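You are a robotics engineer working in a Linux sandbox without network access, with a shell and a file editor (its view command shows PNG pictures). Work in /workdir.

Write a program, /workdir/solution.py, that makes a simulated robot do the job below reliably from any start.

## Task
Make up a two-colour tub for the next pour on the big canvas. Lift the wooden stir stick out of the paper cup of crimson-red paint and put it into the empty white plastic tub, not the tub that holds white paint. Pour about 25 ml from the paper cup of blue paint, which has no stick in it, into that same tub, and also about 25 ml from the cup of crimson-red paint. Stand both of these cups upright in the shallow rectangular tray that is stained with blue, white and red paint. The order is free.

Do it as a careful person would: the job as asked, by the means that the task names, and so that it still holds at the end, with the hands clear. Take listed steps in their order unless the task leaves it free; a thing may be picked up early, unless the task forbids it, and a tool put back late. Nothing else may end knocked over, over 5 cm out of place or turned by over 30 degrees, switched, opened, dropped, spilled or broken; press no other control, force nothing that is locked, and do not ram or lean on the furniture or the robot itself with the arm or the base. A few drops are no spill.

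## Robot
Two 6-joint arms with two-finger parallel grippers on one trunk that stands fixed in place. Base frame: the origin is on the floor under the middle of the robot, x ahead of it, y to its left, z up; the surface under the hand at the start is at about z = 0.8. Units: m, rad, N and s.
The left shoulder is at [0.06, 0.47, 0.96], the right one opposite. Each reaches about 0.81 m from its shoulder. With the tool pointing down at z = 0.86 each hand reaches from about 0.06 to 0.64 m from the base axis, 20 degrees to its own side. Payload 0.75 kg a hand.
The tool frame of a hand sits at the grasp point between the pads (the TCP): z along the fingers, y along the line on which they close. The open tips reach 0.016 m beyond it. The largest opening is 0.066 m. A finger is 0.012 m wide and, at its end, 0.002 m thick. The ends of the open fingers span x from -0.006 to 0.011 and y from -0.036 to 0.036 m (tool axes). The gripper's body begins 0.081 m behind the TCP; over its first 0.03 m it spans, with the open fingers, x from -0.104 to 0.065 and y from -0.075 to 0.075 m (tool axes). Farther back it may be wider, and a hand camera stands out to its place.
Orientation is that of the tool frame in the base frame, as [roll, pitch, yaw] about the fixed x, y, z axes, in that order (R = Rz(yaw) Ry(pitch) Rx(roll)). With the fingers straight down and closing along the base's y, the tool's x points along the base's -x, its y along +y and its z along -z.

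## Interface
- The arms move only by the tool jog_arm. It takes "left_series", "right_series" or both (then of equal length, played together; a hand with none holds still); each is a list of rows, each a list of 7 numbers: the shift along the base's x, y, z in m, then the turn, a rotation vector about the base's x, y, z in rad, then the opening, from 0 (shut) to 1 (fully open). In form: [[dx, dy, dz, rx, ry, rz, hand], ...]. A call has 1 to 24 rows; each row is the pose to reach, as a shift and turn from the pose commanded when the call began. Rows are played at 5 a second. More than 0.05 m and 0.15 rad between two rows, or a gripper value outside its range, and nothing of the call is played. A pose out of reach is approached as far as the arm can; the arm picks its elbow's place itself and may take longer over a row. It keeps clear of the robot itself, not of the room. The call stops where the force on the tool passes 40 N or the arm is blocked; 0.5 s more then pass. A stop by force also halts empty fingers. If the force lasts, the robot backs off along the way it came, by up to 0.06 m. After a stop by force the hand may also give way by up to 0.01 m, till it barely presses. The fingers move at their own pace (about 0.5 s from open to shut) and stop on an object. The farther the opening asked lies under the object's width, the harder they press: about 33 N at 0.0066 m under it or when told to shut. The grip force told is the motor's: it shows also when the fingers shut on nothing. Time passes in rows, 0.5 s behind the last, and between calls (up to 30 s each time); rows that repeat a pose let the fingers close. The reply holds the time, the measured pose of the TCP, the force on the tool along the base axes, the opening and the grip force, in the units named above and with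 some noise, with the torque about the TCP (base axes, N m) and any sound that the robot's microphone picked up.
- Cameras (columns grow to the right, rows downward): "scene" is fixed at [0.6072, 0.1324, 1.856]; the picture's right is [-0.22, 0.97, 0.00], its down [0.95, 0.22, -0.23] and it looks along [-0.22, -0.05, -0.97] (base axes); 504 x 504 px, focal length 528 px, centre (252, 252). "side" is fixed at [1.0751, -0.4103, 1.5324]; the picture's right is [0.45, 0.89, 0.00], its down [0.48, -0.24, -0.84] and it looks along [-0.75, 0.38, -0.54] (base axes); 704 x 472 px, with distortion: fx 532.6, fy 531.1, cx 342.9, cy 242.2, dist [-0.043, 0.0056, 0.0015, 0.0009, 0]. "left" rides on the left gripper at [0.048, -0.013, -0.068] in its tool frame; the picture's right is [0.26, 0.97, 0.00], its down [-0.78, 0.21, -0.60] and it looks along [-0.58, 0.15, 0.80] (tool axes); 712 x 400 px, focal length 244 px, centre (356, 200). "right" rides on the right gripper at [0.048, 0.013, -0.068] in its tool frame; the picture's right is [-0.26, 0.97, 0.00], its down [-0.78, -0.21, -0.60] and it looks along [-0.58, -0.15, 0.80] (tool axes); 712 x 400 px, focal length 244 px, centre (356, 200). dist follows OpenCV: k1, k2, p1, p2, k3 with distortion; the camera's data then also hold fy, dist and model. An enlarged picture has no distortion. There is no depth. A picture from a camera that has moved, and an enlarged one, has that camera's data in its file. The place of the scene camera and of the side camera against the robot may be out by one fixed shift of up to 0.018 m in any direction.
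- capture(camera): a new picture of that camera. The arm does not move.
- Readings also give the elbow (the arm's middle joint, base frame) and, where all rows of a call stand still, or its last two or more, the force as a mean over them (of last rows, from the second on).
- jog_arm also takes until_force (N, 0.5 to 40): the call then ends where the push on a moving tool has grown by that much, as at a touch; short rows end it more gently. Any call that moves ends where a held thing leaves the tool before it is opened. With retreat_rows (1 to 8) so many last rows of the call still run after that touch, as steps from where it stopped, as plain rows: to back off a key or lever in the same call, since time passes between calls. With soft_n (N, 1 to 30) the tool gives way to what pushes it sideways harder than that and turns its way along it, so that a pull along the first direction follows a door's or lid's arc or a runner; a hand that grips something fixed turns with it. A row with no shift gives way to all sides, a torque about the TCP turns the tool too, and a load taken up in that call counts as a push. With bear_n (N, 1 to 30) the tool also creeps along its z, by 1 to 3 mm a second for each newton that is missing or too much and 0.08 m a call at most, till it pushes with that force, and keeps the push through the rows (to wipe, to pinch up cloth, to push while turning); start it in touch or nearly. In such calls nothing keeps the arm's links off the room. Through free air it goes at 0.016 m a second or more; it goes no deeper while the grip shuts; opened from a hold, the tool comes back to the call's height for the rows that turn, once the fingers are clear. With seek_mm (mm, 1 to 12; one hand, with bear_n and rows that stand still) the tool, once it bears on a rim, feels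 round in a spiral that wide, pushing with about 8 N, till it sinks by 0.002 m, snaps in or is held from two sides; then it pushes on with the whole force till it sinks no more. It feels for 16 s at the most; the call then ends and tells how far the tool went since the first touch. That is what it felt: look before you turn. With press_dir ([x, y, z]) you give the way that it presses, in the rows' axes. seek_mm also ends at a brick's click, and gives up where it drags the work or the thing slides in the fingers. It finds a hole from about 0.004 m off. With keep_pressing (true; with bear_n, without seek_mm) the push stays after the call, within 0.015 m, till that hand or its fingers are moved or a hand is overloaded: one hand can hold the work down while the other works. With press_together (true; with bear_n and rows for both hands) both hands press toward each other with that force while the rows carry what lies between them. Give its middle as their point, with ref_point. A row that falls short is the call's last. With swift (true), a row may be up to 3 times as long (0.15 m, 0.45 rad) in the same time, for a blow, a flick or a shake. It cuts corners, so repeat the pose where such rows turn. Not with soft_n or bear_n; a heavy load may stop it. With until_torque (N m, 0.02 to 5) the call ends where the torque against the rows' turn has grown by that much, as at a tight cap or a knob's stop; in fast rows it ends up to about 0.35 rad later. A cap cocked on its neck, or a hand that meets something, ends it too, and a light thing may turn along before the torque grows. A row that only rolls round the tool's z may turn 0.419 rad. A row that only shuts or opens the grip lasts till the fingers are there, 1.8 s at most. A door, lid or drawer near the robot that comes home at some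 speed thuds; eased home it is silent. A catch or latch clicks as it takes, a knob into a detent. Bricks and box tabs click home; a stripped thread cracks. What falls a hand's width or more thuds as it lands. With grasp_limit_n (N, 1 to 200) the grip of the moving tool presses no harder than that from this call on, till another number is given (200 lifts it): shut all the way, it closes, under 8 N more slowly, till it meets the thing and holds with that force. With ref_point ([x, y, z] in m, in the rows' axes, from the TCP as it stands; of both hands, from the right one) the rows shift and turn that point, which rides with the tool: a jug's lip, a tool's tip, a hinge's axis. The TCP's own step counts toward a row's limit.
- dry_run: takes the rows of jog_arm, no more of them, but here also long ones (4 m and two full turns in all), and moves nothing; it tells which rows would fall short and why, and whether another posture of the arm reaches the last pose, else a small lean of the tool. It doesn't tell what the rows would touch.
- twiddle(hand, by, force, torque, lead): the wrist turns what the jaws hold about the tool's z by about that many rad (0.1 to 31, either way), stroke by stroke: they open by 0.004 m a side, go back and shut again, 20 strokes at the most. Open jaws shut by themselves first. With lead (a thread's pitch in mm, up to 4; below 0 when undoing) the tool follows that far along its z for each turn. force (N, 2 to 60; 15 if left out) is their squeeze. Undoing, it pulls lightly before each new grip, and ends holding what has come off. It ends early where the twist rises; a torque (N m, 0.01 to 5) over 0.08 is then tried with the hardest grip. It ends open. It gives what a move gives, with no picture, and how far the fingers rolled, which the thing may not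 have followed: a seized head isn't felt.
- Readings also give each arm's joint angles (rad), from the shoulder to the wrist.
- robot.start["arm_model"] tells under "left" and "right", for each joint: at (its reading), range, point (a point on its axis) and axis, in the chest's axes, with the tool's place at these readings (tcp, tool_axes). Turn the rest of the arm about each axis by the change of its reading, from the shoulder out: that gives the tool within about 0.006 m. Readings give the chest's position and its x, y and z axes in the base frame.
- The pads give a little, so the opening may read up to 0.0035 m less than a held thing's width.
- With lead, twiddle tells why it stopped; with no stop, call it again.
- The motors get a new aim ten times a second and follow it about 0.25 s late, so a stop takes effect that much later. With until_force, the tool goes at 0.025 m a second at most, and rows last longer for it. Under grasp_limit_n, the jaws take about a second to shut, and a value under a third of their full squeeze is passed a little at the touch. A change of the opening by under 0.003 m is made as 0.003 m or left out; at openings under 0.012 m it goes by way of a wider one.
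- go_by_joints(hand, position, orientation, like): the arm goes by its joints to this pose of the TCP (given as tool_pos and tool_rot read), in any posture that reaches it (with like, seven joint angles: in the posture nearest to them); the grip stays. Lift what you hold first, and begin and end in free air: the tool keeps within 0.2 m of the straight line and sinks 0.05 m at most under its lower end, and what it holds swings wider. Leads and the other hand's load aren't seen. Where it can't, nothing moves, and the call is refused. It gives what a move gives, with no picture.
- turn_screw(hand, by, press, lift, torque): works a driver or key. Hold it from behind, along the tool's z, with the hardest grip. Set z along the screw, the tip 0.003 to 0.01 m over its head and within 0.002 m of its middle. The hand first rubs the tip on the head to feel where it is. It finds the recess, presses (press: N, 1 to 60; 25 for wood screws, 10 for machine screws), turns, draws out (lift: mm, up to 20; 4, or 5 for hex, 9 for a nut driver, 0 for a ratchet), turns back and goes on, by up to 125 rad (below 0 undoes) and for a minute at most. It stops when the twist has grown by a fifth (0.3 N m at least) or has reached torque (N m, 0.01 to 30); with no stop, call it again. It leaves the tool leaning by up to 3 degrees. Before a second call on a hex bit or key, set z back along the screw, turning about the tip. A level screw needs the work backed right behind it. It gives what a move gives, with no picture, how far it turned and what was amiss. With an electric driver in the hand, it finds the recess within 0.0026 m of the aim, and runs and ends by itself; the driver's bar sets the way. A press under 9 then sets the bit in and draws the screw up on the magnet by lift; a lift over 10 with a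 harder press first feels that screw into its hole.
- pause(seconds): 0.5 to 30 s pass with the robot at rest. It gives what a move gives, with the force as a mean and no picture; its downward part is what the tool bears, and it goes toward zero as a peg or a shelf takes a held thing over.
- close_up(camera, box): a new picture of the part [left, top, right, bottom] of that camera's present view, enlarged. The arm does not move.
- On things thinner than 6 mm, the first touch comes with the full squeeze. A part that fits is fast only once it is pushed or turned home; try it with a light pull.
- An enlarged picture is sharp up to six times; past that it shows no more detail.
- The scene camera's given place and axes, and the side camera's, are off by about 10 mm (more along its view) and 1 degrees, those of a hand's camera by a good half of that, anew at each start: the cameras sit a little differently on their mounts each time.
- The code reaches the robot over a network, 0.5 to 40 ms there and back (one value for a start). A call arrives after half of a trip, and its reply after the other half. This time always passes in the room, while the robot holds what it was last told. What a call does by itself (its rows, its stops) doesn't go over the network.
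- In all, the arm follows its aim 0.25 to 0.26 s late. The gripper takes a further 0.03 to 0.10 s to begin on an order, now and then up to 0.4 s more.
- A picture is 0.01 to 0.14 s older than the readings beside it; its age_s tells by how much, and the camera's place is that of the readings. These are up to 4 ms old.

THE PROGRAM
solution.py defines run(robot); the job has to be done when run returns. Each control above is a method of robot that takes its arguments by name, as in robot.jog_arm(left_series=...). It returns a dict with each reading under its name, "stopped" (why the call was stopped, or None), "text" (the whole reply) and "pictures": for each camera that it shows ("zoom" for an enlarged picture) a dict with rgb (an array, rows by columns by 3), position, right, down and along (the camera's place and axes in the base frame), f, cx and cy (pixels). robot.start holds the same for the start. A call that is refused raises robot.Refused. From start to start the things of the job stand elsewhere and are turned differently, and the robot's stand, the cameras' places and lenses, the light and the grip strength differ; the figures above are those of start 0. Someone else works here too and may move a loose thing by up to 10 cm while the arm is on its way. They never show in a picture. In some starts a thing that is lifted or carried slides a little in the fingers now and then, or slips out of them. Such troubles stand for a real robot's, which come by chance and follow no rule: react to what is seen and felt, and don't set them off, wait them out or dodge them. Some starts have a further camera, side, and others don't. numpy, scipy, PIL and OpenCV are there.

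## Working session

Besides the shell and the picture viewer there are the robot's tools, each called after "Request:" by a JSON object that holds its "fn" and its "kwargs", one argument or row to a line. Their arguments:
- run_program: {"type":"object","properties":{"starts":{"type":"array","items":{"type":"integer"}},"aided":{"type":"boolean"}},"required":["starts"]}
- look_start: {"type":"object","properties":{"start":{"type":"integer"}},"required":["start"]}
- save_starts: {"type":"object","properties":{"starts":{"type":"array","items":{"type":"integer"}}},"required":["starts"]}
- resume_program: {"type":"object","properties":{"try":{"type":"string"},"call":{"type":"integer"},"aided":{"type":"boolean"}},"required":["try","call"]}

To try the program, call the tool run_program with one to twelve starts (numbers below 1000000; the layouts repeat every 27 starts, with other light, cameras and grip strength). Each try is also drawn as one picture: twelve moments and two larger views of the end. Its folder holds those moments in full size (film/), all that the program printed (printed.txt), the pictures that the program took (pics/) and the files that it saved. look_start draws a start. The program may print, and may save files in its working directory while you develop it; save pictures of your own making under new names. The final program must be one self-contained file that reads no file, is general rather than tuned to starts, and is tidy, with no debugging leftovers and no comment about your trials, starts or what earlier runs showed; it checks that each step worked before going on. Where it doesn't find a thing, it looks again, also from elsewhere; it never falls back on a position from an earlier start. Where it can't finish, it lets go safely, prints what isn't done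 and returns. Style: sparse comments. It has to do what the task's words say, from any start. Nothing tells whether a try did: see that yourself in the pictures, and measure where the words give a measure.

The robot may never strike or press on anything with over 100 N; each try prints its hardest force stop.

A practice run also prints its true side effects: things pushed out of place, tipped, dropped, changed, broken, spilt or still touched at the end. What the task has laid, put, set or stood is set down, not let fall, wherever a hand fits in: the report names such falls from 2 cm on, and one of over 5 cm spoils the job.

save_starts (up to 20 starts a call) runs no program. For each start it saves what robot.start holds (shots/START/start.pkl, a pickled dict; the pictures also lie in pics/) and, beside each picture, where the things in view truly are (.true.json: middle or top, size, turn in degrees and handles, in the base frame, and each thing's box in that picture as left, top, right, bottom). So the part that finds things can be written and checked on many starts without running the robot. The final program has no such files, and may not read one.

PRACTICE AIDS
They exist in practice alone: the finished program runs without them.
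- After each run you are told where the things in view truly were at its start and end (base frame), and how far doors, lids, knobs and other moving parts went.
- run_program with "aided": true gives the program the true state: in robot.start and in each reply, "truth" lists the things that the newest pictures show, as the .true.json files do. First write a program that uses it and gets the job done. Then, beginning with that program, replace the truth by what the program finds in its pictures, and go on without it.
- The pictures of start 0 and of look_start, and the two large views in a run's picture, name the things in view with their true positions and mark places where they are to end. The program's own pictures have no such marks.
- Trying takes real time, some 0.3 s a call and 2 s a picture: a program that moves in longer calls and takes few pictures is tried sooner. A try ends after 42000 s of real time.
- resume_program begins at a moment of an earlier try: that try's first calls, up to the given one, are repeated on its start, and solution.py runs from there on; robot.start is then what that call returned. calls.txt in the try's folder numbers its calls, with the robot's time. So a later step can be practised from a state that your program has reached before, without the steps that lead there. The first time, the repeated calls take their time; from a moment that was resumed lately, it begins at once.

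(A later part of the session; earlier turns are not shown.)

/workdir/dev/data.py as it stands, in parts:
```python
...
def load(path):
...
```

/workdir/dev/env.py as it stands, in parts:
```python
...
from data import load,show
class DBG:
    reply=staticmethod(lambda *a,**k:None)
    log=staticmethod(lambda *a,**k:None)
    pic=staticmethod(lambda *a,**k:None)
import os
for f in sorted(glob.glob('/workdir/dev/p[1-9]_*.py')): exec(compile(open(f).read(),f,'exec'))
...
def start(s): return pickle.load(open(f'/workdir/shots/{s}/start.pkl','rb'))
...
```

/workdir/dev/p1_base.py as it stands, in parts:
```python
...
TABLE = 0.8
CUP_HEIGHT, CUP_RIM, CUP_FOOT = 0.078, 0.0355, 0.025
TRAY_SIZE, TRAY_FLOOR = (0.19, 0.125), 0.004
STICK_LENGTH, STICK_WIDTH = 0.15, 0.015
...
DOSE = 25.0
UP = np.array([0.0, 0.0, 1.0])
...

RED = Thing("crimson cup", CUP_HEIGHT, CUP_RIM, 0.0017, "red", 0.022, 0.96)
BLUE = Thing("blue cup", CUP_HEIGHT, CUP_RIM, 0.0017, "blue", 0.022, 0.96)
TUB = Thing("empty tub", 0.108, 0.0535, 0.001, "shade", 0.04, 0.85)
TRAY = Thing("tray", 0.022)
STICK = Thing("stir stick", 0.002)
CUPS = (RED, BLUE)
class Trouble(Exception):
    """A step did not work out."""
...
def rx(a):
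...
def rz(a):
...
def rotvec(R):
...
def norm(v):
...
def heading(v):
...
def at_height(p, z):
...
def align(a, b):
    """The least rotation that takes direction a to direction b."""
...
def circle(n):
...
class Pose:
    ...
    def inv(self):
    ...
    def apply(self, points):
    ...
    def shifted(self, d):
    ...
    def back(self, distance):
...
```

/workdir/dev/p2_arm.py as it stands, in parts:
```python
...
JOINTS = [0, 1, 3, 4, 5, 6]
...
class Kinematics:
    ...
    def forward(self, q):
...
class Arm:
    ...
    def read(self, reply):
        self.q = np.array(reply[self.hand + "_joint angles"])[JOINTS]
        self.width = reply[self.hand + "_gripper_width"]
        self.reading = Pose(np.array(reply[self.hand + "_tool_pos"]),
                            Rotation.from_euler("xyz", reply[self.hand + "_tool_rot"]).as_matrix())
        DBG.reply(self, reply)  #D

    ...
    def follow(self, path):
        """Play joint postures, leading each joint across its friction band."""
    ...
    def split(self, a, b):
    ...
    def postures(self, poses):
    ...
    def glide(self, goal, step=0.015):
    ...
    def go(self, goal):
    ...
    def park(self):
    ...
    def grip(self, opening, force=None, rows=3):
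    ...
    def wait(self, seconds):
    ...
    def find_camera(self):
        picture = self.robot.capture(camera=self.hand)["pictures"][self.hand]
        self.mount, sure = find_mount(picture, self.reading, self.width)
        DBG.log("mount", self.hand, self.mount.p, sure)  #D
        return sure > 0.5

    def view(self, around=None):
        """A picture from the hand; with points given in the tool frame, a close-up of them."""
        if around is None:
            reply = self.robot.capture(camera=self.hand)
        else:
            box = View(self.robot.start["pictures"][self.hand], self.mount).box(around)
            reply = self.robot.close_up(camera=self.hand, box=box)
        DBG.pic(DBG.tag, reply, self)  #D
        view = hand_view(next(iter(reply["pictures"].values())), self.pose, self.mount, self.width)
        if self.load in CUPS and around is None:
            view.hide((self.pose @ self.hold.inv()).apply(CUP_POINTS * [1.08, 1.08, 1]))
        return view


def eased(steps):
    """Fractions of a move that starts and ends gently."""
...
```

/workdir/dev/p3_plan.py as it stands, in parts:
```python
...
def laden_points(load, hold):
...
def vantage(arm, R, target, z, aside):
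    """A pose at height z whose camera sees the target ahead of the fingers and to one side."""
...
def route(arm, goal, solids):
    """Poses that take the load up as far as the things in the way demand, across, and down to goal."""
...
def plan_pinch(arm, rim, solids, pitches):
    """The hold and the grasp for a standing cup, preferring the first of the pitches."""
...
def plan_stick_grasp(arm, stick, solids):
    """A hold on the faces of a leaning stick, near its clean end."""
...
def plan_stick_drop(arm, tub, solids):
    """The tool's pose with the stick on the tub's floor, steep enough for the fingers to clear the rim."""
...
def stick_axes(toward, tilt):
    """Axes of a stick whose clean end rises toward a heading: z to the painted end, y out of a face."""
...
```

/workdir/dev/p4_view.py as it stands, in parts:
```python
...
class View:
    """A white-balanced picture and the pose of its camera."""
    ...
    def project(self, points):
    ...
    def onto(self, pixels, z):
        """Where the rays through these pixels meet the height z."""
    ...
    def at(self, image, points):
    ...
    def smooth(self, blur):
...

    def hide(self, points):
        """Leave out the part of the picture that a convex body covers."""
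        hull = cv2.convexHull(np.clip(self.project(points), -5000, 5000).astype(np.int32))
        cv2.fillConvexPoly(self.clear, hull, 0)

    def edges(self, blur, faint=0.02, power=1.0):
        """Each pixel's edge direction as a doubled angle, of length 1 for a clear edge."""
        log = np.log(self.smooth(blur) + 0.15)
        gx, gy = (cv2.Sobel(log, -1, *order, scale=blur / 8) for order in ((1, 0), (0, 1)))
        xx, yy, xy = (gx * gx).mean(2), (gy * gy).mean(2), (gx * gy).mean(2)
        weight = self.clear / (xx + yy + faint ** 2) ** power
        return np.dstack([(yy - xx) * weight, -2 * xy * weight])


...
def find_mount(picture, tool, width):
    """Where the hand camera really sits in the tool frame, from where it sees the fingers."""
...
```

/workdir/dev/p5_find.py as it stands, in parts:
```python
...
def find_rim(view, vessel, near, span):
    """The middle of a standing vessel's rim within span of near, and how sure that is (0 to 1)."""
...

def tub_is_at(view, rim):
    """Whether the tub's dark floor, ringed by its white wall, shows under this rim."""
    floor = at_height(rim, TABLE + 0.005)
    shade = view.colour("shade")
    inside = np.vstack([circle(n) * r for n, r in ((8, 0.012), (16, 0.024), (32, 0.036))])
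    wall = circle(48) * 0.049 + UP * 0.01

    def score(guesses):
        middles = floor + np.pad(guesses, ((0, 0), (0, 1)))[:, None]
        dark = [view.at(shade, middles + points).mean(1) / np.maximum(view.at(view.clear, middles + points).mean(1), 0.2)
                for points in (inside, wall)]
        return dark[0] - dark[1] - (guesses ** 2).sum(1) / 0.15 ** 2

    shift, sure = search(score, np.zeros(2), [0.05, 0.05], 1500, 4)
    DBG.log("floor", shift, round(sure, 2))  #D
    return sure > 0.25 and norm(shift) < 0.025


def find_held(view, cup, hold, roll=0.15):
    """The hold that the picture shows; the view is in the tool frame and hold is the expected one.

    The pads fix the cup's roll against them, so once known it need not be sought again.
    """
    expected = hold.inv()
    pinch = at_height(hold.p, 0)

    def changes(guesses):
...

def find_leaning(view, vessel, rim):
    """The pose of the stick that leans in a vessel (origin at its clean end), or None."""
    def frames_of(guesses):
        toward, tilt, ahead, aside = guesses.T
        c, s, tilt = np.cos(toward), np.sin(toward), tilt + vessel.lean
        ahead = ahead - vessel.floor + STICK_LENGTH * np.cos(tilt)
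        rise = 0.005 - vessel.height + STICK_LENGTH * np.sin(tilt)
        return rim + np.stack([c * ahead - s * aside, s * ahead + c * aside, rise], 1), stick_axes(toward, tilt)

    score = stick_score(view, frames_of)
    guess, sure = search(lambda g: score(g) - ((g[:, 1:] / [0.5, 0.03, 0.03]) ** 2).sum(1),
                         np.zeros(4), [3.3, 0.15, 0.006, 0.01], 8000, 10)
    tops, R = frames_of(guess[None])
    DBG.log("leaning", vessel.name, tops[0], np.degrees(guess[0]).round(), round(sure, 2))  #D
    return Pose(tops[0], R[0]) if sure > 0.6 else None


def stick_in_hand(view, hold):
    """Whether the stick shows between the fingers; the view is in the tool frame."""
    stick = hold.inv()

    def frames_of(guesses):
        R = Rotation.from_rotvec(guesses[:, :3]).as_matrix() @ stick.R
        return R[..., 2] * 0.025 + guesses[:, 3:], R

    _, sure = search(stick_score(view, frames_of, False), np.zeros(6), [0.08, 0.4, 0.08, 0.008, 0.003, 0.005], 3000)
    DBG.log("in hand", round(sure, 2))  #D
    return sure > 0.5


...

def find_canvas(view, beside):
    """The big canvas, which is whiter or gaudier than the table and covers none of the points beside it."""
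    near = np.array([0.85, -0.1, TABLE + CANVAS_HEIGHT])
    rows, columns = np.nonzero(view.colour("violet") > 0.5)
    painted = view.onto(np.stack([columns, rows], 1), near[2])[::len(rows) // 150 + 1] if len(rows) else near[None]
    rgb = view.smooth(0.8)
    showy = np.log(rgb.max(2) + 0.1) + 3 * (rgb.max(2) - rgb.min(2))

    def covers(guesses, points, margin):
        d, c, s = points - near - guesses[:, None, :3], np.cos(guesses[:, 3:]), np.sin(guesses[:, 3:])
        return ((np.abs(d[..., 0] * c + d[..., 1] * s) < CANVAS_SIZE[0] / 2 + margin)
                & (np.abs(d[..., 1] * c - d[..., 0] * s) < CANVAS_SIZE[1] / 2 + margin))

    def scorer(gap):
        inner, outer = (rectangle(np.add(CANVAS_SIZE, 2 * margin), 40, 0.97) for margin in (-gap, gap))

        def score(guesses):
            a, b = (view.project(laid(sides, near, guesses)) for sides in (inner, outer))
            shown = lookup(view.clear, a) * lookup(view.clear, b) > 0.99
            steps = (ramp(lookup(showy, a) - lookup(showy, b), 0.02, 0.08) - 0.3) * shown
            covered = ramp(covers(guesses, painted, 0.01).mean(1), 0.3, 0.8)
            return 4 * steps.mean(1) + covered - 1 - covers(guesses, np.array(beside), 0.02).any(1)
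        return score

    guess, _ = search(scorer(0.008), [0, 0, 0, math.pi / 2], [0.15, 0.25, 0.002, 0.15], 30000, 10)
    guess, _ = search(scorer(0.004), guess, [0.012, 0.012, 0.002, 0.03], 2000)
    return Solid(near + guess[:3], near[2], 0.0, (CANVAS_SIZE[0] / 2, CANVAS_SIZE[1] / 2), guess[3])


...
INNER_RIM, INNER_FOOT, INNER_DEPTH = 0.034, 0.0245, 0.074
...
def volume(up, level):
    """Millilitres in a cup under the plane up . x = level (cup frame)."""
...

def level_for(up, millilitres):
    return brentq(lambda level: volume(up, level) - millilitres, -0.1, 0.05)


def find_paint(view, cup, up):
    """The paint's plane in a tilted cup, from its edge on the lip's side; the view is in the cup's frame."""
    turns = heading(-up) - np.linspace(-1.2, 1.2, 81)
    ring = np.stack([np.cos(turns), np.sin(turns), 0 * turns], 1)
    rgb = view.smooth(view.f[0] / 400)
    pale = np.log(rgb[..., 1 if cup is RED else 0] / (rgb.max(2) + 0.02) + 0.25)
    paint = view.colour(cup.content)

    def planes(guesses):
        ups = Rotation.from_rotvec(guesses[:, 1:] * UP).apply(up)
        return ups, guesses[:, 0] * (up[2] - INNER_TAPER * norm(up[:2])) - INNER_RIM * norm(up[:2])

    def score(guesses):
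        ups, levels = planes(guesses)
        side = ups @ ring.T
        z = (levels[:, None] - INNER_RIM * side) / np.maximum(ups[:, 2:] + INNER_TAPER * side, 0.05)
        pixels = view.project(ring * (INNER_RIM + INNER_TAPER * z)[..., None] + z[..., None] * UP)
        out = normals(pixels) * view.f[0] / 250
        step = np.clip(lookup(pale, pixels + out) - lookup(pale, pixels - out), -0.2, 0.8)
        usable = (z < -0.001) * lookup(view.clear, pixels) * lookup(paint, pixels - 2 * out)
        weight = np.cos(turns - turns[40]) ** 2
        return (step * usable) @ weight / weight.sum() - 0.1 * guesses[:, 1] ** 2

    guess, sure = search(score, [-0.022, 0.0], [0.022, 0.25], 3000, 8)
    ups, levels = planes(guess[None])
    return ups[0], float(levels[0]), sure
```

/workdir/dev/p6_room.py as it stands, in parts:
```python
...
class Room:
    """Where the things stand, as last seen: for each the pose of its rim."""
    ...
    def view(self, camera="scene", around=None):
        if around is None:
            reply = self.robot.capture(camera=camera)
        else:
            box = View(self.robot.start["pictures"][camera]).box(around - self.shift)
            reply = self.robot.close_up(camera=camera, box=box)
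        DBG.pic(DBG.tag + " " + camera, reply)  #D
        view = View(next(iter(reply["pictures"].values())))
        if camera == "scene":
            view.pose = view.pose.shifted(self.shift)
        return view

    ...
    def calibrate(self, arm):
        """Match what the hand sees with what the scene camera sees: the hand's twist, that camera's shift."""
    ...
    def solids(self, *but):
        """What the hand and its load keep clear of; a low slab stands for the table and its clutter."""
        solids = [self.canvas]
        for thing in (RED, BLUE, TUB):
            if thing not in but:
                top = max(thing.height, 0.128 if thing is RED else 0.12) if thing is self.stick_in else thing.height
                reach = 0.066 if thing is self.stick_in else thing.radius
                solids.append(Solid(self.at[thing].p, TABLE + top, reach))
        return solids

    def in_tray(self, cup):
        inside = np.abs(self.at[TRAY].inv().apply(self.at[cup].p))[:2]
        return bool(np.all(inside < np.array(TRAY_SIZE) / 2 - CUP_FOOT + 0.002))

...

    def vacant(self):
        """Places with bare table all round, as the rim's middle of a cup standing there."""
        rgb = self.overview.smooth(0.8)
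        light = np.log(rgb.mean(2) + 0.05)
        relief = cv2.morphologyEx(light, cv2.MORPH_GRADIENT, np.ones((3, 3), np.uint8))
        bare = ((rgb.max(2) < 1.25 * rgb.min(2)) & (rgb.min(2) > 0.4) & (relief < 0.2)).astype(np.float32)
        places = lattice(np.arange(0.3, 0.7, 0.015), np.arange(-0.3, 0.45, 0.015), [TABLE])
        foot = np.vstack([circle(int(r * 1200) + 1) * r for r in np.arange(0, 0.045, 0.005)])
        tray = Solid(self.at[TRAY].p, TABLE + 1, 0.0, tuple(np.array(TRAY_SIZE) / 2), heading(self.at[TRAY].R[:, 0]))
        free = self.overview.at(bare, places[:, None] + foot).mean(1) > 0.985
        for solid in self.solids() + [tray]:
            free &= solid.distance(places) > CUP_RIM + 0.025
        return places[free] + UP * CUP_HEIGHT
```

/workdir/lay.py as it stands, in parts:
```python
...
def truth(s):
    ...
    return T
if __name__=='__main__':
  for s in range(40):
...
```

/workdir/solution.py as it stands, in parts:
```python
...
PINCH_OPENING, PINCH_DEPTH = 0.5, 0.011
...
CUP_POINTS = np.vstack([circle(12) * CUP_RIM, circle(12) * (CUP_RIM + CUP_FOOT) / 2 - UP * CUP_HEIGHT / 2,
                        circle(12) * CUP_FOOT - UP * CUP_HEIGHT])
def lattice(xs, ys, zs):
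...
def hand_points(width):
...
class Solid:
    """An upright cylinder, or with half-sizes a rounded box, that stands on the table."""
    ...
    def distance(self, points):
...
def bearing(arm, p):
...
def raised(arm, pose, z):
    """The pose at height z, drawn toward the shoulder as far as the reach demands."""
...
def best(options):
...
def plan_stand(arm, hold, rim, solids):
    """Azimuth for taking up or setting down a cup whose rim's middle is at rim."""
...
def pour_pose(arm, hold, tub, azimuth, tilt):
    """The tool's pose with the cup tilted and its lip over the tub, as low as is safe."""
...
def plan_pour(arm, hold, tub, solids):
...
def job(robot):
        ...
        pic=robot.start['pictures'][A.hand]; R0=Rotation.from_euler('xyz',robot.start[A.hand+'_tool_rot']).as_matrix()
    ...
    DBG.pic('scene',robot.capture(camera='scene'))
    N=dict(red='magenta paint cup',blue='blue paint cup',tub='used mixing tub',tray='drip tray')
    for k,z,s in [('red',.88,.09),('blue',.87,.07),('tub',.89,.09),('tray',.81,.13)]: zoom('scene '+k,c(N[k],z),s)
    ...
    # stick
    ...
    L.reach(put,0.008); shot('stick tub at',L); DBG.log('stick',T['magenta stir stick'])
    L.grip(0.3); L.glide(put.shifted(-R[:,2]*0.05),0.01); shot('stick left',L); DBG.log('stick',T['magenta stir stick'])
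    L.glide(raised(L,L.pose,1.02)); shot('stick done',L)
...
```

View /workdir/m1.png

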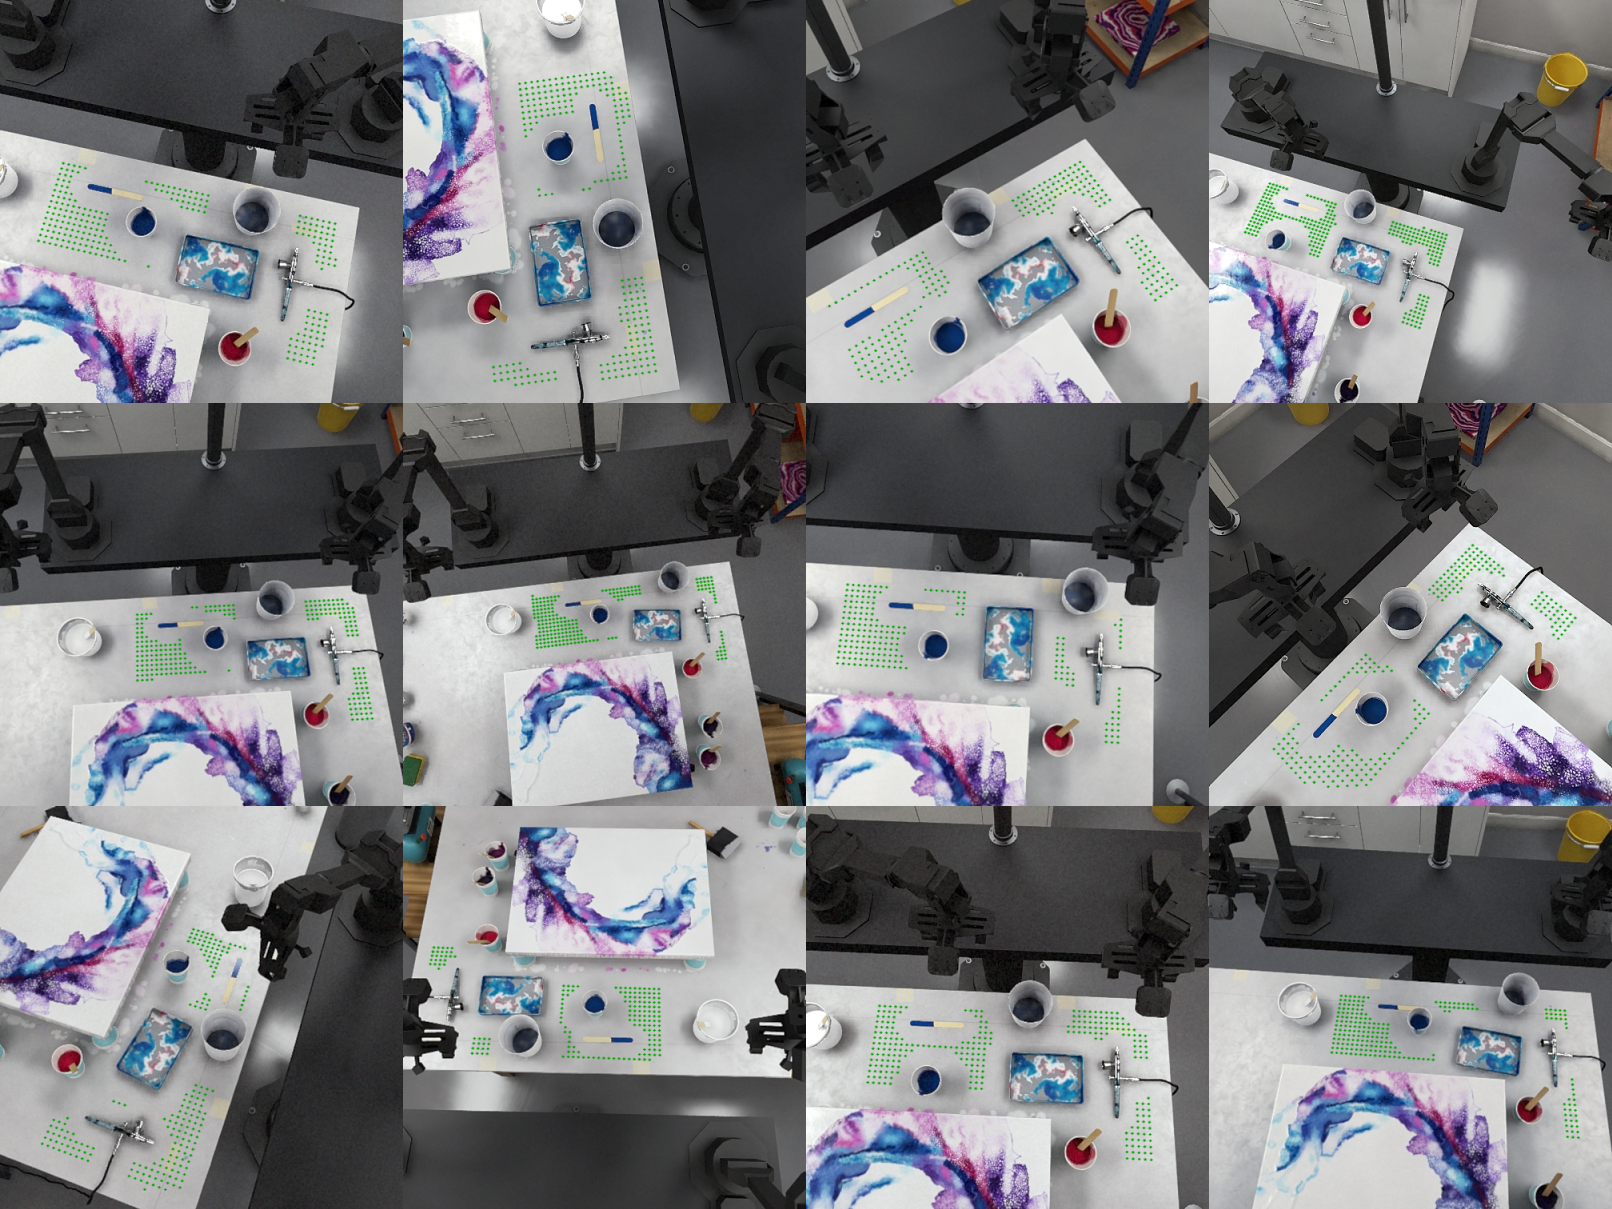

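```bash
cd /workdir; python - <<'E'
s=open('/workdir/dev/p6_room.py').read()
old=s[s.index('    def vacant'):]
new='''    def vacant(self, cup):
        """Places for the rim's middle where the cup would have bare table all round."""
        rgb = self.overview.smooth(0.8)
        relief = cv2.morphologyEx(np.log(rgb.mean(2) + 0.05), cv2.MORPH_GRADIENT, np.ones((3, 3), np.uint8))
        bare = ((rgb.max(2) < 1.25 * rgb.min(2)) & (rgb.min(2) > 0.4) & (relief < 0.2)).astype(np.float32)
        cv2.fillConvexPoly(bare, self.overview.outline(self.at[cup].p + CUP_POINTS * [1.25, 1.25, 1]), 1)
        places = lattice(np.arange(0.3, 0.7, 0.015), np.arange(-0.3, 0.45, 0.015), [TABLE])
        foot = np.vstack([circle(int(r * 1200) + 1) * r for r in np.arange(0, 0.045, 0.005)])
        free = self.overview.at(bare, places[:, None] + foot).mean(1) > 0.985
        for solid in self.solids(cup):
            free &= solid.distance(places) > CUP_RIM + 0.025
        free &= (np.abs(self.at[TRAY].inv().apply(places)[:, :2]) > np.array(TRAY_SIZE) / 2 + 0.045).any(1)
        return places[free] + UP * CUP_HEIGHT

'''
s=s.replace(old,new)
s=s.replace('''        """What the hand and its load keep clear of; a low slab stands for the table and its clutter."""
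        solids = [self.canvas]
        for thing in (RED, BLUE, TUB):
            if thing not in but:
                top = max(thing.height, 0.128 if thing is RED else 0.12) if thing is self.stick_in else thing.height
                reach = 0.066 if thing is self.stick_in else thing.radius
                solids.append(Solid(self.at[thing].p, TABLE + top, reach))
        return solids
''','''        solids = [self.canvas]
        for thing in (RED, BLUE, TUB):
            if thing in but:
                continue
            radius, height = thing.radius, thing.height
            if thing is self.stick_in:
                radius = STICK_LENGTH * math.cos(thing.lean) - thing.floor
                height = STICK_LENGTH * math.sin(thing.lean) + 0.005
            solids.append(Solid(self.at[thing].p, TABLE + height, radius))
        return solids
''')
open('/workdir/dev/p6_room.py','w').write(s)
s=open('/workdir/dev/p4_view.py').read()
old=s[s.index('    def hide'):s.index('    def edges')]
new='''    def outline(self, points):
        return cv2.convexHull(np.clip(self.project(points), -5000, 5000).astype(np.int32))

'''
s=s.replace(old,new)
open('/workdir/dev/p4_view.py','w').write(s)
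s=open('/workdir/dev/p2_arm.py').read()
s=s.replace('''            view.hide((self.pose @ self.hold.inv()).apply(CUP_POINTS * [1.08, 1.08, 1]))
''','''            cup = (self.pose @ self.hold.inv()).apply(CUP_POINTS * [1.08, 1.08, 1])
            cv2.fillConvexPoly(view.clear, view.outline(cup), 0)
''')
open('/workdir/dev/p2_arm.py','w').write(s)
E
cat > dev/p7_job.py <<'E'

# ---------------------------------------------------------------- the job

CUP_GRIP, STICK_GRIP = 20, 15
POUR_PITCHES = (64, 60, 68)
RELAY_PITCHES = (62, 56, 68, 50, 45)
LIP_HEAD = 0.0015
FILM = 1.0
ENOUGH = DOSE - 4


class Job:
    def __init__(self, robot):
        self.arms = [Arm(robot, "left"), Arm(robot, "right")]
        self.arm = None
        self.room = Room(robot)
        self.poured = dict.fromkeys(CUPS, 0.0)
        self.pours = dict.fromkeys(CUPS, 0)

    def dosed(self, cup):
        return self.poured[cup] > ENOUGH or self.pours[cup] >= 3

    def undone(self):
        placed = [cup for cup in CUPS if {cup, TRAY} <= set(self.room.at) and self.room.in_tray(cup)]
        return (["putting the stick into the tub"] * (self.room.stick_in is not TUB)
                + [f"pouring from the {cup.name}" for cup in CUPS if self.poured[cup] <= ENOUGH]
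                + [f"standing the {cup.name} in the tray" for cup in CUPS if cup not in placed])

    def advance(self):
        """Look round and do the next thing; False when nothing is left."""
        for arm in self.arms:
            arm.park()
            if arm.mount is None:
                arm.find_camera()
        self.room.survey(self.arms)
        if self.arm is None:
            middle = np.mean([self.room.at[thing].p for thing in (RED, TUB, TRAY)], axis=0)
            arm = min(self.arms, key=lambda arm: norm(arm.kin.shoulder - middle))
            self.room.calibrate(arm)
            self.arm = arm
        elif self.room.stick_in is not TUB:
            self.move_stick(self.arm)
        else:
            cups = [cup for cup in CUPS if not (self.dosed(cup) and self.room.in_tray(cup))]
            if not cups:
                return False
            self.serve(self.arm, cups[0])
        return True

    # ------------------------------------------------------------ handling

    def sight(self, view, thing):
        """Where the hand camera sees a thing that should not have moved."""
        pose = self.room.seek(view, thing, self.room.at[thing].p, 0.03)
        if not pose:
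            raise Trouble(f"the {thing.name} is not where it was")
        return pose.p

    def close_in(self, arm, grasp, grasp_in):
        """Near a grasp along the fingers, correcting it from each picture on the way."""
        arm.opening = PINCH_OPENING
        DBG.tag = "high"  #D
        arm.go(raised(arm, grasp.back(0.08), HOVER))
        grasp = grasp_in(arm.view())
        DBG.tag = "near"  #D
        for _ in range(3):
            arm.reach(grasp.back(0.045), 0.01)
            last, grasp = grasp, grasp_in(arm.view())
            if norm(grasp.p - last.p) < 0.005:
                break
        arm.reach(grasp, 0.008)
        arm.origin = grasp

    def carry(self, arm, goal, *but):
        arm.follow(arm.postures(route(arm, goal, self.room.solids(arm.load, *but) + [CLUTTER])))

    def spot(self, arm, thing, R):
        """Bring the load to where the hand camera sees a thing beside it; seek the thing anew if it is gone."""
        DBG.tag = "spot " + thing.name  #D
        z = TABLE + thing.height + 0.15
        for aside, higher in ((0.45, 0), (0.45, 0.02), (0.6, 0.04), (0.35, 0.06)):
            place = self.room.at[thing].p
            self.carry(arm, vantage(arm, R, place, max(z, HOVER) + higher, aside))
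            if self.room.seek(arm.view(), thing, place, 0.03):
                return self.room.at[thing].p
            self.step_aside(arm)
        raise Trouble(f"the hand camera cannot see the {thing.name}")

    def step_aside(self, arm):
        pose = raised(arm, arm.pose, max(arm.pose.p[2], HOVER))
        turn = rz(-bearing(arm, pose.p) - arm.side * 0.1)
        self.carry(arm, Pose(arm.kin.shoulder + turn @ (pose.p - arm.kin.shoulder), turn @ pose.R))
        self.room.survey(self.arms)

    def release(self, arm):
        """Open a little and leave the way that disturbs the load least."""
        away = -arm.pose.R[:, 2] if arm.load is STICK else UP
        opening = 0.3 if arm.load is STICK else 0.4
        arm.load = None
        arm.grip(opening)
        arm.glide(arm.pose.shifted(away * 0.04), 0.008)

    def rise(self, arm):
        if arm.pose.p[2] < HOVER - 0.01:
            arm.glide(raised(arm, arm.pose, HOVER))

    def let_go(self, arm):
        """After a trouble: put back what the hand still holds, and get clear."""
        if arm.load in CUPS:
            up = (arm.pose @ arm.hold.inv()).R[:, 2]
            if up[2] < 0.95:
                arm.glide(raised(arm, Pose(arm.pose.p, align(up, UP) @ arm.pose.R), max(arm.pose.p[2], HOVER)))
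        if arm.load:
            if norm(arm.pose.p - arm.origin.p) > 0.03:
                self.carry(arm, arm.origin.shifted(UP * (0.1 if arm.load is STICK else 0.04)), RED)
            arm.reach(arm.origin, 0.008)
            self.release(arm)
        elif arm.opening < 0.3:
            arm.grip(0.4)
        self.rise(arm)

    # ------------------------------------------------------------ the stick

    def move_stick(self, arm):
        room = self.room
        DBG.tag = "stick"  #D
        for vessel in (RED, TUB):
            view = room.close_up(vessel, 0.09)
            stick = room.seek(view, vessel, room.at[vessel].p, 0.015) and find_leaning(view, vessel, room.at[vessel].p)
            if stick:
                room.stick_in = vessel
                break
        else:
            raise Trouble("cannot find the stir stick")
        if room.stick_in is TUB:
            return
        score, hold = plan_stick_grasp(arm, stick, room.solids(RED))
        DBG.log("stick grasp", score, hold.R[0])  #D
        if score < -0.8:
            raise Trouble("the stick cannot be reached")

        def grasp_in(view):
            seen = find_leaning(view, RED, self.sight(view, RED))
            if not seen or seen.R[:, 0] @ stick.R[:, 0] < 0.95:
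                raise Trouble("the stick is not where it was")
            return Pose(seen.p, stick.R) @ hold

        self.close_in(arm, stick @ hold, grasp_in)
        arm.grip(0, STICK_GRIP, 5)
        arm.load, arm.hold = STICK, hold
        DBG.held = "magenta stir stick"  #D
        arm.glide(arm.origin.shifted(UP * 0.05), 0.008)
        self.check_stick(arm)
        arm.wait(6)
        arm.glide(raised(arm, arm.origin, HOVER + 0.03), 0.01)
        room.stick_in = None
        self.spot(arm, TUB, plan_stick_drop(arm, room.at[TUB].p, room.solids(TUB))[1].R)
        DBG.tag = "stick over"  #D
        for _ in range(3):
            score, drop = plan_stick_drop(arm, room.at[TUB].p, room.solids(TUB))
            self.carry(arm, drop.shifted(UP * 0.135), TUB)
            self.check_stick(arm)
            if room.seek(arm.view(), TUB, room.at[TUB].p, 0.02):
                break
            self.step_aside(arm)
        else:
            raise Trouble("the hand camera cannot see the tub")
        drop = plan_stick_drop(arm, room.at[TUB].p, room.solids(TUB))[1]
        arm.reach(drop.shifted(UP * 0.125))
        arm.reach(drop, 0.008)
        self.release(arm)
        self.rise(arm)
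        DBG.tag = "stick left"  #D
        view = arm.view()
        if find_leaning(view, TUB, self.sight(view, TUB)):
            room.stick_in = TUB

    def check_stick(self, arm):
        view = arm.view()
        view.pose = arm.mount
        if not stick_in_hand(view, arm.hold):
            raise Trouble("the stick is not in the hand")

    # ------------------------------------------------------------ the cups

    def serve(self, arm, cup):
        """Pour from a cup and stand it in the tray, or first bring it within easy reach."""
        score, (hold, azimuth) = plan_pinch(arm, self.room.at[cup].p, self.room.solids(cup), POUR_PITCHES)
        DBG.log("serve", cup.name, score)  #D
        if score < 0.3:
            return self.relay(cup)
        self.pick(arm, cup, hold, azimuth)
        if not self.dosed(cup):
            self.pour(arm, cup)
        slot = self.room.slot(arm, cup)
        tray = self.room.at[TRAY]
        azimuth = plan_stand(arm, arm.hold, tray.apply(slot), self.room.solids(cup))[1]
        self.spot(arm, TRAY, rz(azimuth) @ arm.hold.R)
        self.stand(arm, cup, self.room.at[TRAY].apply(self.room.slot(arm, cup)))

    def relay(self, cup):
        rim, solids = self.room.at[cup].p, self.room.solids(cup)
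        score, (arm, (hold, azimuth)) = best(
            (score, (arm, choice)) for arm in self.arms
            for score, choice in [plan_pinch(arm, rim, solids, RELAY_PITCHES)])
        options = []
        for place in sorted(self.room.vacant(cup), key=lambda place: norm(place - rim)):
            if score > 0 and min(norm(rim - self.arm.kin.shoulder) - 0.03, 0.68) > norm(place - self.arm.kin.shoulder):
                worth = plan_stand(arm, hold, place, solids)[0]
                if worth > 0.3:
                    options.append((min(worth, plan_pinch(self.arm, place, solids, POUR_PITCHES[:1])[0]), place))
                    if options[-1][0] > 0.65:
                        break
        worth, place = best(options)
        DBG.log("relay", arm.hand, score, worth, place, len(options))  #D
        if worth < 0.3:
            raise Trouble(f"the {cup.name} is out of reach")
        self.pick(arm, cup, hold, azimuth)
        self.stand(arm, cup, place)

    def pick(self, arm, cup, hold, azimuth):
        def grasp_at(rim):
            return Pose(rim, rz(azimuth)) @ hold

        self.close_in(arm, grasp_at(self.room.at[cup].p), lambda view: grasp_at(self.sight(view, cup)))
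        arm.grip(0, CUP_GRIP, 6)
        arm.load, arm.hold = cup, hold
        DBG.held = "magenta paint cup" if cup is RED else "blue paint cup"  #D
        DBG.tag = "shut"  #D
        if not 0.001 < arm.width < 0.014:
            raise Trouble(f"the fingers did not close on the wall of the {cup.name}")
        self.check_cup(arm, 0.15)
        arm.glide(arm.origin.shifted(UP * 0.04), 0.008)

    def check_cup(self, arm, roll=0.002):
        """See how the cup sits in the fingers now; gives the close-up, in the cup's frame."""
        view = arm.view(arm.hold.inv().apply(circle(24) * (CUP_RIM + 0.006)))
        view.pose = arm.mount
        hold, sure = find_held(view, arm.load, arm.hold, roll)
        DBG.hold(arm, hold, sure)  #D
        if sure < 0.45:
            raise Trouble(f"the {arm.load.name} is not in the hand")
        arm.hold, view.pose = hold, hold @ arm.mount
        return view

    def stand(self, arm, cup, rim):
        DBG.tag = "stand"  #D
        score, azimuth = plan_stand(arm, arm.hold, rim, self.room.solids(cup))
        DBG.log("stand", rim, score)  #D
        if score < -0.2:
            raise Trouble(f"there is no room to set the {cup.name} down")
        self.carry(arm, Pose(rim + UP * 0.04, rz(azimuth)) @ arm.hold)
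        self.check_cup(arm)
        goal = Pose(rim, rz(azimuth)) @ arm.hold
        arm.reach(goal.shifted(UP * 0.025), 0.008, 0.003)
        arm.reach(goal, 0.005, 0.003)
        DBG.placed(arm)  #D
        self.release(arm)
        self.rise(arm)

    # ------------------------------------------------------------ pouring

    def pour(self, arm, cup):
        """Tilt the cup till it can keep only what it held less the dose; measure, and top up if short."""
        for _ in range(6):
            azimuth = plan_pour(arm, self.room.at[TUB].p, self.room.solids(cup))[1]
            tub = self.spot(arm, TUB, rz(azimuth) @ arm.hold.R)
            pourer = Pourer(self, arm, tub, azimuth)
            DBG.tag = "pour " + cup.name  #D
            self.carry(arm, pourer.pose(0))
            left = pourer.measure()
            while not self.dosed(cup) and tub_is_at(arm.view(), tub):
                self.pours[cup] += 1
                before, so_far = left, self.poured[cup]
                self.poured[cup] = DOSE
                pourer.drain(left - (DOSE - so_far) - FILM)
                left = pourer.measure(left - (DOSE - so_far))
                self.poured[cup] = so_far + before - left - FILM
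                print(f"{cup.name}: {self.poured[cup]:.1f} ml poured")
            pourer.tilt_to(0)
            if self.dosed(cup):
                return
            self.step_aside(arm)
        raise Trouble("the tub does not stay under the cup")


class Pourer:
    """Tilts the held cup about its lip, over the tub."""

    def __init__(self, job, arm, tub, azimuth):
        self.job, self.arm, self.tub, self.azimuth = job, arm, tub, azimuth
        self.tilt = 0.0

    def pose(self, tilt):
        return pour_pose(self.arm, self.tub, self.azimuth, tilt)

    def up(self):
        return self.arm.hold.R @ self.arm.pose.R.T @ UP

    def tilt_to(self, tilt, step=0.05):
        tilts = self.tilt + (tilt - self.tilt) * eased(abs(tilt - self.tilt) / step)
        self.arm.follow(self.arm.postures([self.pose(between) for between in tilts]))
        self.tilt = tilt

    def measure(self, guess=None):
        """Millilitres in the cup, from the paint's edge as it climbs the wall to just short of the lip."""
        tilt = 0.38 if guess is None else brim_tilt(guess) - 0.14
        for _ in range(3):
            self.tilt_to(tilt)
            self.arm.wait(2)
            view = self.job.check_cup(self.arm)
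            up, level, sure = find_paint(view, self.arm.load, self.up())
            millilitres = volume(up, level)
            DBG.log("paint", np.degrees([tilt, math.acos(up[2]), heading(up), brim_tilt(millilitres)]), millilitres, sure)  #D
            if sure < 0.05:
                raise Trouble(f"cannot see the paint in the {self.arm.load.name}")
            if tilt > brim_tilt(millilitres) - 0.26:
                break
            tilt = brim_tilt(millilitres) - 0.13
        return millilitres

    def drain(self, keep):
        tilt = brim_tilt(keep, LIP_HEAD)
        self.tilt_to(tilt, 0.035)
        for _ in range(3):
            short = tilt - math.acos(self.up()[2])
            if short > 0.005:
                self.tilt_to(self.tilt + short)
        DBG.drain(self, tilt)  #D
        self.arm.wait(15)
        DBG.drained(self)  #D
        self.tilt_to(tilt - 0.35, 0.08)
        self.arm.wait(3)
        self.tilt_to(0)
        self.arm.wait(8)


def run(robot):
    job, troubles = Job(robot), 0
    for _ in range(30):
        try:
            if troubles >= 8 or not job.advance():
                break
        except (Trouble, robot.Refused) as trouble:
            print(trouble)
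            DBG.log("TROUBLE", trouble)  #D
            troubles += 1
            for arm in job.arms:
                job.recover(arm)
    for arm in job.arms:
        arm.park()
    print("Not done: " + "; ".join(job.undone()) if job.undone() else "Done.")
E
python - <<'E'
s=open('/workdir/dev/p7_job.py').read()
s=s.replace('''    def let_go(self, arm):
        """After a trouble: put back what the hand still holds, and get clear."""
''','''    def recover(self, arm):
        for _ in range(3):
            try:
                return self.let_go(arm)
            except (Trouble, arm.robot.Refused) as trouble:
                print(trouble)

    def let_go(self, arm):
        """Put back what the hand still holds, and get clear."""
''')
s=s.replace('ENOUGH = DOSE - 4\n','ENOUGH = DOSE - 4\nCLUTTER = Solid(np.zeros(3), TABLE + 0.022, 2.0)\n')
open('/workdir/dev/p7_job.py','w').write(s)
s=open('/workdir/dev/p5_find.py').read()
old=s[s.index('def level_for'):s.index('def find_paint')]
new='''def brim_tilt(millilitres, head=0.0):
    """The tilt at which so much paint stands by head over the lip."""
    return brentq(lambda tilt: volume(rx(tilt)[:, 2], head - INNER_RIM * math.sin(tilt))
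                  - np.clip(millilitres, 10, 180), 0.01, 1.5)


'''
s=s.replace(old,new)
open('/workdir/dev/p5_find.py','w').write(s)
s=open('/workdir/dev/p2_arm.py').read()
s=s.replace('''        self.mount, sure = find_mount(picture, self.reading, self.width)
        DBG.log("mount", self.hand, self.mount.p, sure)  #D
        return sure > 0.5
''','''        mount, sure = find_mount(picture, self.reading, self.width)
        DBG.log("mount", self.hand, mount.p, sure)  #D
        if sure < 0.5:
            raise Trouble(f"the {self.hand} camera does not show the fingers")
        self.mount = mount
''')
open('/workdir/dev/p2_arm.py','w').write(s)
E
cat > dev/dbg.py <<'E'

import pickle
class DBG:
    pics=[]; truth={}; t=0; held=None; tag=''; extras=True
    NAMES={'crimson cup':'magenta paint cup','blue cup':'blue paint cup','empty tub':'used mixing tub','tray':'drip tray'}
    @classmethod
    def note(c,reply):
        c.t=reply.get('t',c.t)
        for t in reply.get('truth',[]) or []:
            o=c.truth.get(t['name'])
            if o and t['name']!=c.held and 'upturned' not in t['name'] and np.linalg.norm(np.array(o['centre'])-t['centre'])>0.008: c.log('MOVED',t['name'],o['centre'],o['yaw'],'->',t['centre'],t['yaw'],t.get('tilt'),c.tag)
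            c.truth[t['name']]=t
    @classmethod
    def reply(c,arm,reply):
        c.note(reply)
        extra=[l for l in reply['text'].split('\n') if not l.startswith(('left_','right_','chest','t:','left joints','right joints'))]
        if extra and hasattr(arm,'aim'): c.log('REPLY',extra)
    @classmethod
    def miss(c,arm,goal):
        d=(arm.pose.p-goal.p)*1000
        if norm(d)>4: c.log('miss',d.round(1),c.tag)
    @classmethod
    def log(c,*a):
        np.set_printoptions(suppress=True,linewidth=220,precision=3)
        with open('log.txt','a') as f: print('%6.1f'%c.t,*[round(x,3) if isinstance(x,float) else x for x in a],file=f)
    @classmethod
    def survey(c,room):
        c.log('survey',*['%s %s'%(k.name,(v.p[:2]-(c.truth[c.NAMES[k.name]]['centre'][:2] if c.NAMES[k.name] in c.truth else 0)).round(3)) for k,v in room.at.items()])
    @classmethod
    def true(c,arm):
        t=c.truth.get(c.NAMES[arm.load.name]); return (t['centre'],t.get('tilt')) if t else ''
    @classmethod
    def hold(c,arm,hold,sure):
        c.log('hold',c.tag,'w',arm.width,'sure',sure,'dp',((hold.p-arm.hold.p)*1000).round(1),'dr',np.degrees(rotvec(arm.hold.R@hold.R.T)).round(1),c.true(arm))
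        if c.pics: c.pics[-1]['hold']=(hold.p,hold.R)
    @classmethod
    def placed(c,arm): c.log('placed',(arm.pose@arm.hold.inv()).p,c.true(arm))
    @classmethod
    def drain(c,p,tilt): c.log('drain',np.degrees([tilt,math.acos(p.up()[2]),heading(p.up())]),c.true(p.arm))
    @classmethod
    def drained(c,p):
        if c.extras:
            t=c.tag; c.tag='drained'; p.arm.view(); c.tag=t
    @classmethod
    def pic(c,tag,reply,arm=None,**more):
        c.note(reply)
        name,p=next(iter(reply['pictures'].items())); p=dict(p)
        p['rgb']=cv2.imencode('.png',p['rgb'])[1].tobytes()
        d=dict(tag=tag,zoom=name=='zoom',pic=p,t=c.t,truth=dict(c.truth),**more)
        if arm: d.update(hand=arm.hand,p=arm.reading.p,R=arm.reading.R,q=arm.q,width=arm.width,twist=arm.twist.copy(),load=arm.load and arm.load.name,hold0=arm.hold and (arm.hold.p,arm.hold.R),mnt=(arm.mount.p,arm.mount.R))
        c.pics.append(d)
    @classmethod
    def save(c,robot):
        pickle.dump(dict(pics=c.pics,start=dict(robot.start)),open('data.pkl','wb'))
E
cat > dev/tail.py <<'E'

_run=run
_survey=Room.survey
def _s(self,arms=()):
    _survey(self,arms)
    if DBG.extras and self.stick_in is TUB and not any(a.load for a in arms):
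        for th,size in ((TUB,0.06),(RED,0.04),(BLUE,0.04)):
            DBG.tag='check '+th.name; self.view(around=self.at[th].p+np.vstack([circle(12)*size,circle(12)*size*.8-UP*th.height]))
Room.survey=_s
def run(robot):
    try: _run(robot)
    finally: DBG.save(robot)
E
cat > dev/build.sh <<'E'
#!/bin/bash
# build.sh dev|final
cd /workdir
if [ "$1" = final ]; then
  cat dev/p[1-9]_*.py | grep -v '#D$' | python -c "
import sys,re
s=sys.stdin.read()
s=re.sub(r'\n+(# -{64} )',r'\n\n\n\1',s)
print(s.rstrip())" > solution.py
else
  cat dev/p1_base.py dev/dbg.py dev/p[2-9]_*.py dev/tail.py > solution.py
fi
python -m py_compile solution.py && wc -l solution.py
E
chmod +x dev/build.sh; dev/build.sh dev
python - <<'E'
s=open('/workdir/dev/env.py').read()
s=s[:s.index('class DBG')]+'''class _D:
    tag=''; verbose=False
    def log(s,*a):
        if s.verbose: print(*a)
    def __getattr__(s,n): return lambda *a,**k:None
DBG=_D()
'''+s[s.index('import os'):]
open('/workdir/dev/env.py','w').write(s)
E
cat > dev/fake.py <<'E'
# kinematic dry run of the job with perfect perception
from env import *
import env
class Fake:
    class Refused(Exception): pass
    def __init__(s,k):
        s.start=start(k); s.T=truth(k); s.kin={h:Kinematics(s.start,h) for h in('left','right')}
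        s.q={h:np.array(s.start[h+'_joint angles'])[JOINTS] for h in s.kin}; s.w={h:.066 for h in s.kin}; s.t=0
        c=lambda n,z:Pose(at_height(s.T[n]['centre'],z),rz(np.radians(s.T[n]['yaw'])) if 'tray' in n else np.eye(3))
        s.at={RED:c('magenta paint cup',.878),BLUE:c('blue paint cup',.878),TUB:c('used mixing tub',.908),TRAY:c('drip tray',.822)}
        s.stick=RED; s.yaw=np.radians(148); s.gap=(1,'')
    def reply(s):
        r=dict(stopped=None,text='',t=s.t)
        for h,q in s.q.items():
            P=s.kin[h].forward(q); r[h+'_joint angles']=np.insert(q,2,0); r[h+'_gripper_width']=s.w[h]
            r[h+'_tool_pos']=P.p; r[h+'_tool_rot']=Rotation.from_matrix(P.R).as_euler('xyz')
        return r
    def pause(s,seconds): s.t+=seconds; return s.reply()
    def capture(s,camera): return dict(pictures={camera:s.start['pictures'][camera]})
    def close_up(s,camera,box): return s.capture(camera)
def fake_run(k,change=None):
    R=Fake(k); G=env.__dict__; log=[]
    if change: change(R)
    job=Job(R)
    def send(arm,aims,**o):
        for q in aims:
            P=arm.kin.forward(q); R.t+=.2
            pts=laden_points(arm.load,arm.hold) if arm.load else hand_points(arm.opening)
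            for th,sol in [('canvas',job.room.canvas)]+[(t.name,Solid(R.at[t].p,R.at[t].p[2],t.radius)) for t in (RED,BLUE,TUB)]:
                if sol is None or (arm.load and th==arm.load.name): continue
                if th!='canvas' and norm(sol.centre-P.p)<(.045 if 'cup' in th else 0) : continue
                if arm.load is STICK and th in(RED.name,TUB.name): continue
                R.gap=min(R.gap,(round(float(sol.distance(P.apply(pts)).min()),3),th+'/'+DBG.tag))
        R.t+=.5; R.q[arm.hand]=arm.aim=aims[-1]; R.w[arm.hand]=max(.006,arm.opening*.066); arm.read(R.reply())
        if arm.load in CUPS: R.at[arm.load]=Pose((arm.pose@arm.hold.inv()).p,np.eye(3))
    Arm.send=send; Arm.band=lambda s,q:np.zeros(6)+1e-6
    for a in job.arms: a.play=a.play*0; a.mount=Pose(np.array([.048,-.013*a.side,-.068]),np.eye(3))
    def seek(room,view,thing,near,span):
        if np.all(np.abs(R.at[thing].p-near)[:2]<span): room.at[thing]=R.at[thing]; return R.at[thing]
    Room.seek=seek; Room.calibrate=lambda s,a:None
    Arm.view=lambda s,around=None:type('V',(),{})()
    G['find_canvas']=lambda v,b:Solid(np.array([0.85,R.T['magenta paint cup']['centre'][1]-0.377,0]),.908,0,(.2285,.305))
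    def leaning(v,ves,rim):
        if (ves is TUB)!=(DBG.tag=='stick left'): return None
        A=stick_axes(R.yaw,ves.lean); return Pose(at_height(rim,.805)-rz(R.yaw)[:,0]*ves.floor-A[:,2]*.15,A)
    G['find_leaning']=leaning; G['stick_in_hand']=lambda *a:True; G['tub_is_at']=lambda *a:True
    G['find_held']=lambda v,c,h,r:(h,1)
    vol={RED:[60,60,35],BLUE:[60,60,35]}
    def paint(v,c,up):
        V=vol[c].pop(0) if len(vol[c])>1 else vol[c][0]
        return up,brentq(lambda l:volume(up,l)-V,-.1,.05),1
    G['find_paint']=paint
    if not hasattr(Room,'_v'): Room._v=Room.view
    cache={}
    def view(room,camera='scene',around=None):
        if 'v' not in cache:
            v=cache['v']=View(R.start['pictures']['scene']); c=at_height(R.T['magenta paint cup']['centre'],.878)
            p=v.onto(v.project(find_rim(v,RED,c,.07)[0]),.878); v.pose=v.pose.shifted(c-p)
        return cache['v']
    Room.view=view
    DBG.log=lambda *a:log.append(' '.join('%.2f'%x if isinstance(x,float) else str(x) for x in a).replace('\n','')) if a[0] in('serve','relay','stand','TROUBLE','stick grasp') else None
    G['Job']=lambda r:job; G['print']=lambda *a:log.append(str(a[0])) if 'poured' not in str(a[0]) else None
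    t0=time.time()
    try: env.run(R)
    finally: G['Job']=type(job)
    print(k,'t%.0f cpu%.0f'%(R.t,time.time()-t0),R.gap,'|'.join(log).replace('crimson cup','R').replace('blue cup','B')[:420])
if __name__=='__main__':
    for k in eval(sys.argv[1]): fake_run(k)
E
python dev/fake.py "[0,5,6]"
```

```text
1577 solution.py
0 t255 cpu1 (0.002, 'empty tub/stick over') stick grasp 0.67 [1. 0. 0.]|serve R 0.41|stand [0.53 0.1  0.88] 0.66|serve B 0.65|stand [0.51 0.2  0.88] 0.92|Done.
5 t321 cpu1 (0.002, 'empty tub/stick over') stick grasp 0.56 [1. 0. 0.]|serve R -1.00|relay left 0.47 0.70 [0.65 0.18 0.88] 2|stand [0.65 0.18 0.88] 0.99|serve R 0.70|stand [0.53 0.06 0.88] 0.80|serve B -1.00|relay right 0.70 0.34 [ 0.35 -0.13  0.88] 35|stand [ 0.35 -0.13  0.88] 0.97|serve B 0.34|stand [0.51 0.15 0.88] 0.99|Done.
6 t295 cpu1 (0.002, 'empty tub/stick over') stick grasp 0.67 [1. 0. 0.]|serve R 0.41|stand [0.53 0.1  0.88] 0.97|serve B -1.00|relay right 0.70 0.67 [ 0.35 -0.12  0.88] 45|stand [ 0.35 -0.12  0.88] 0.97|serve B 0.67|stand [0.51 0.2  0.88] 0.99|Done.
```

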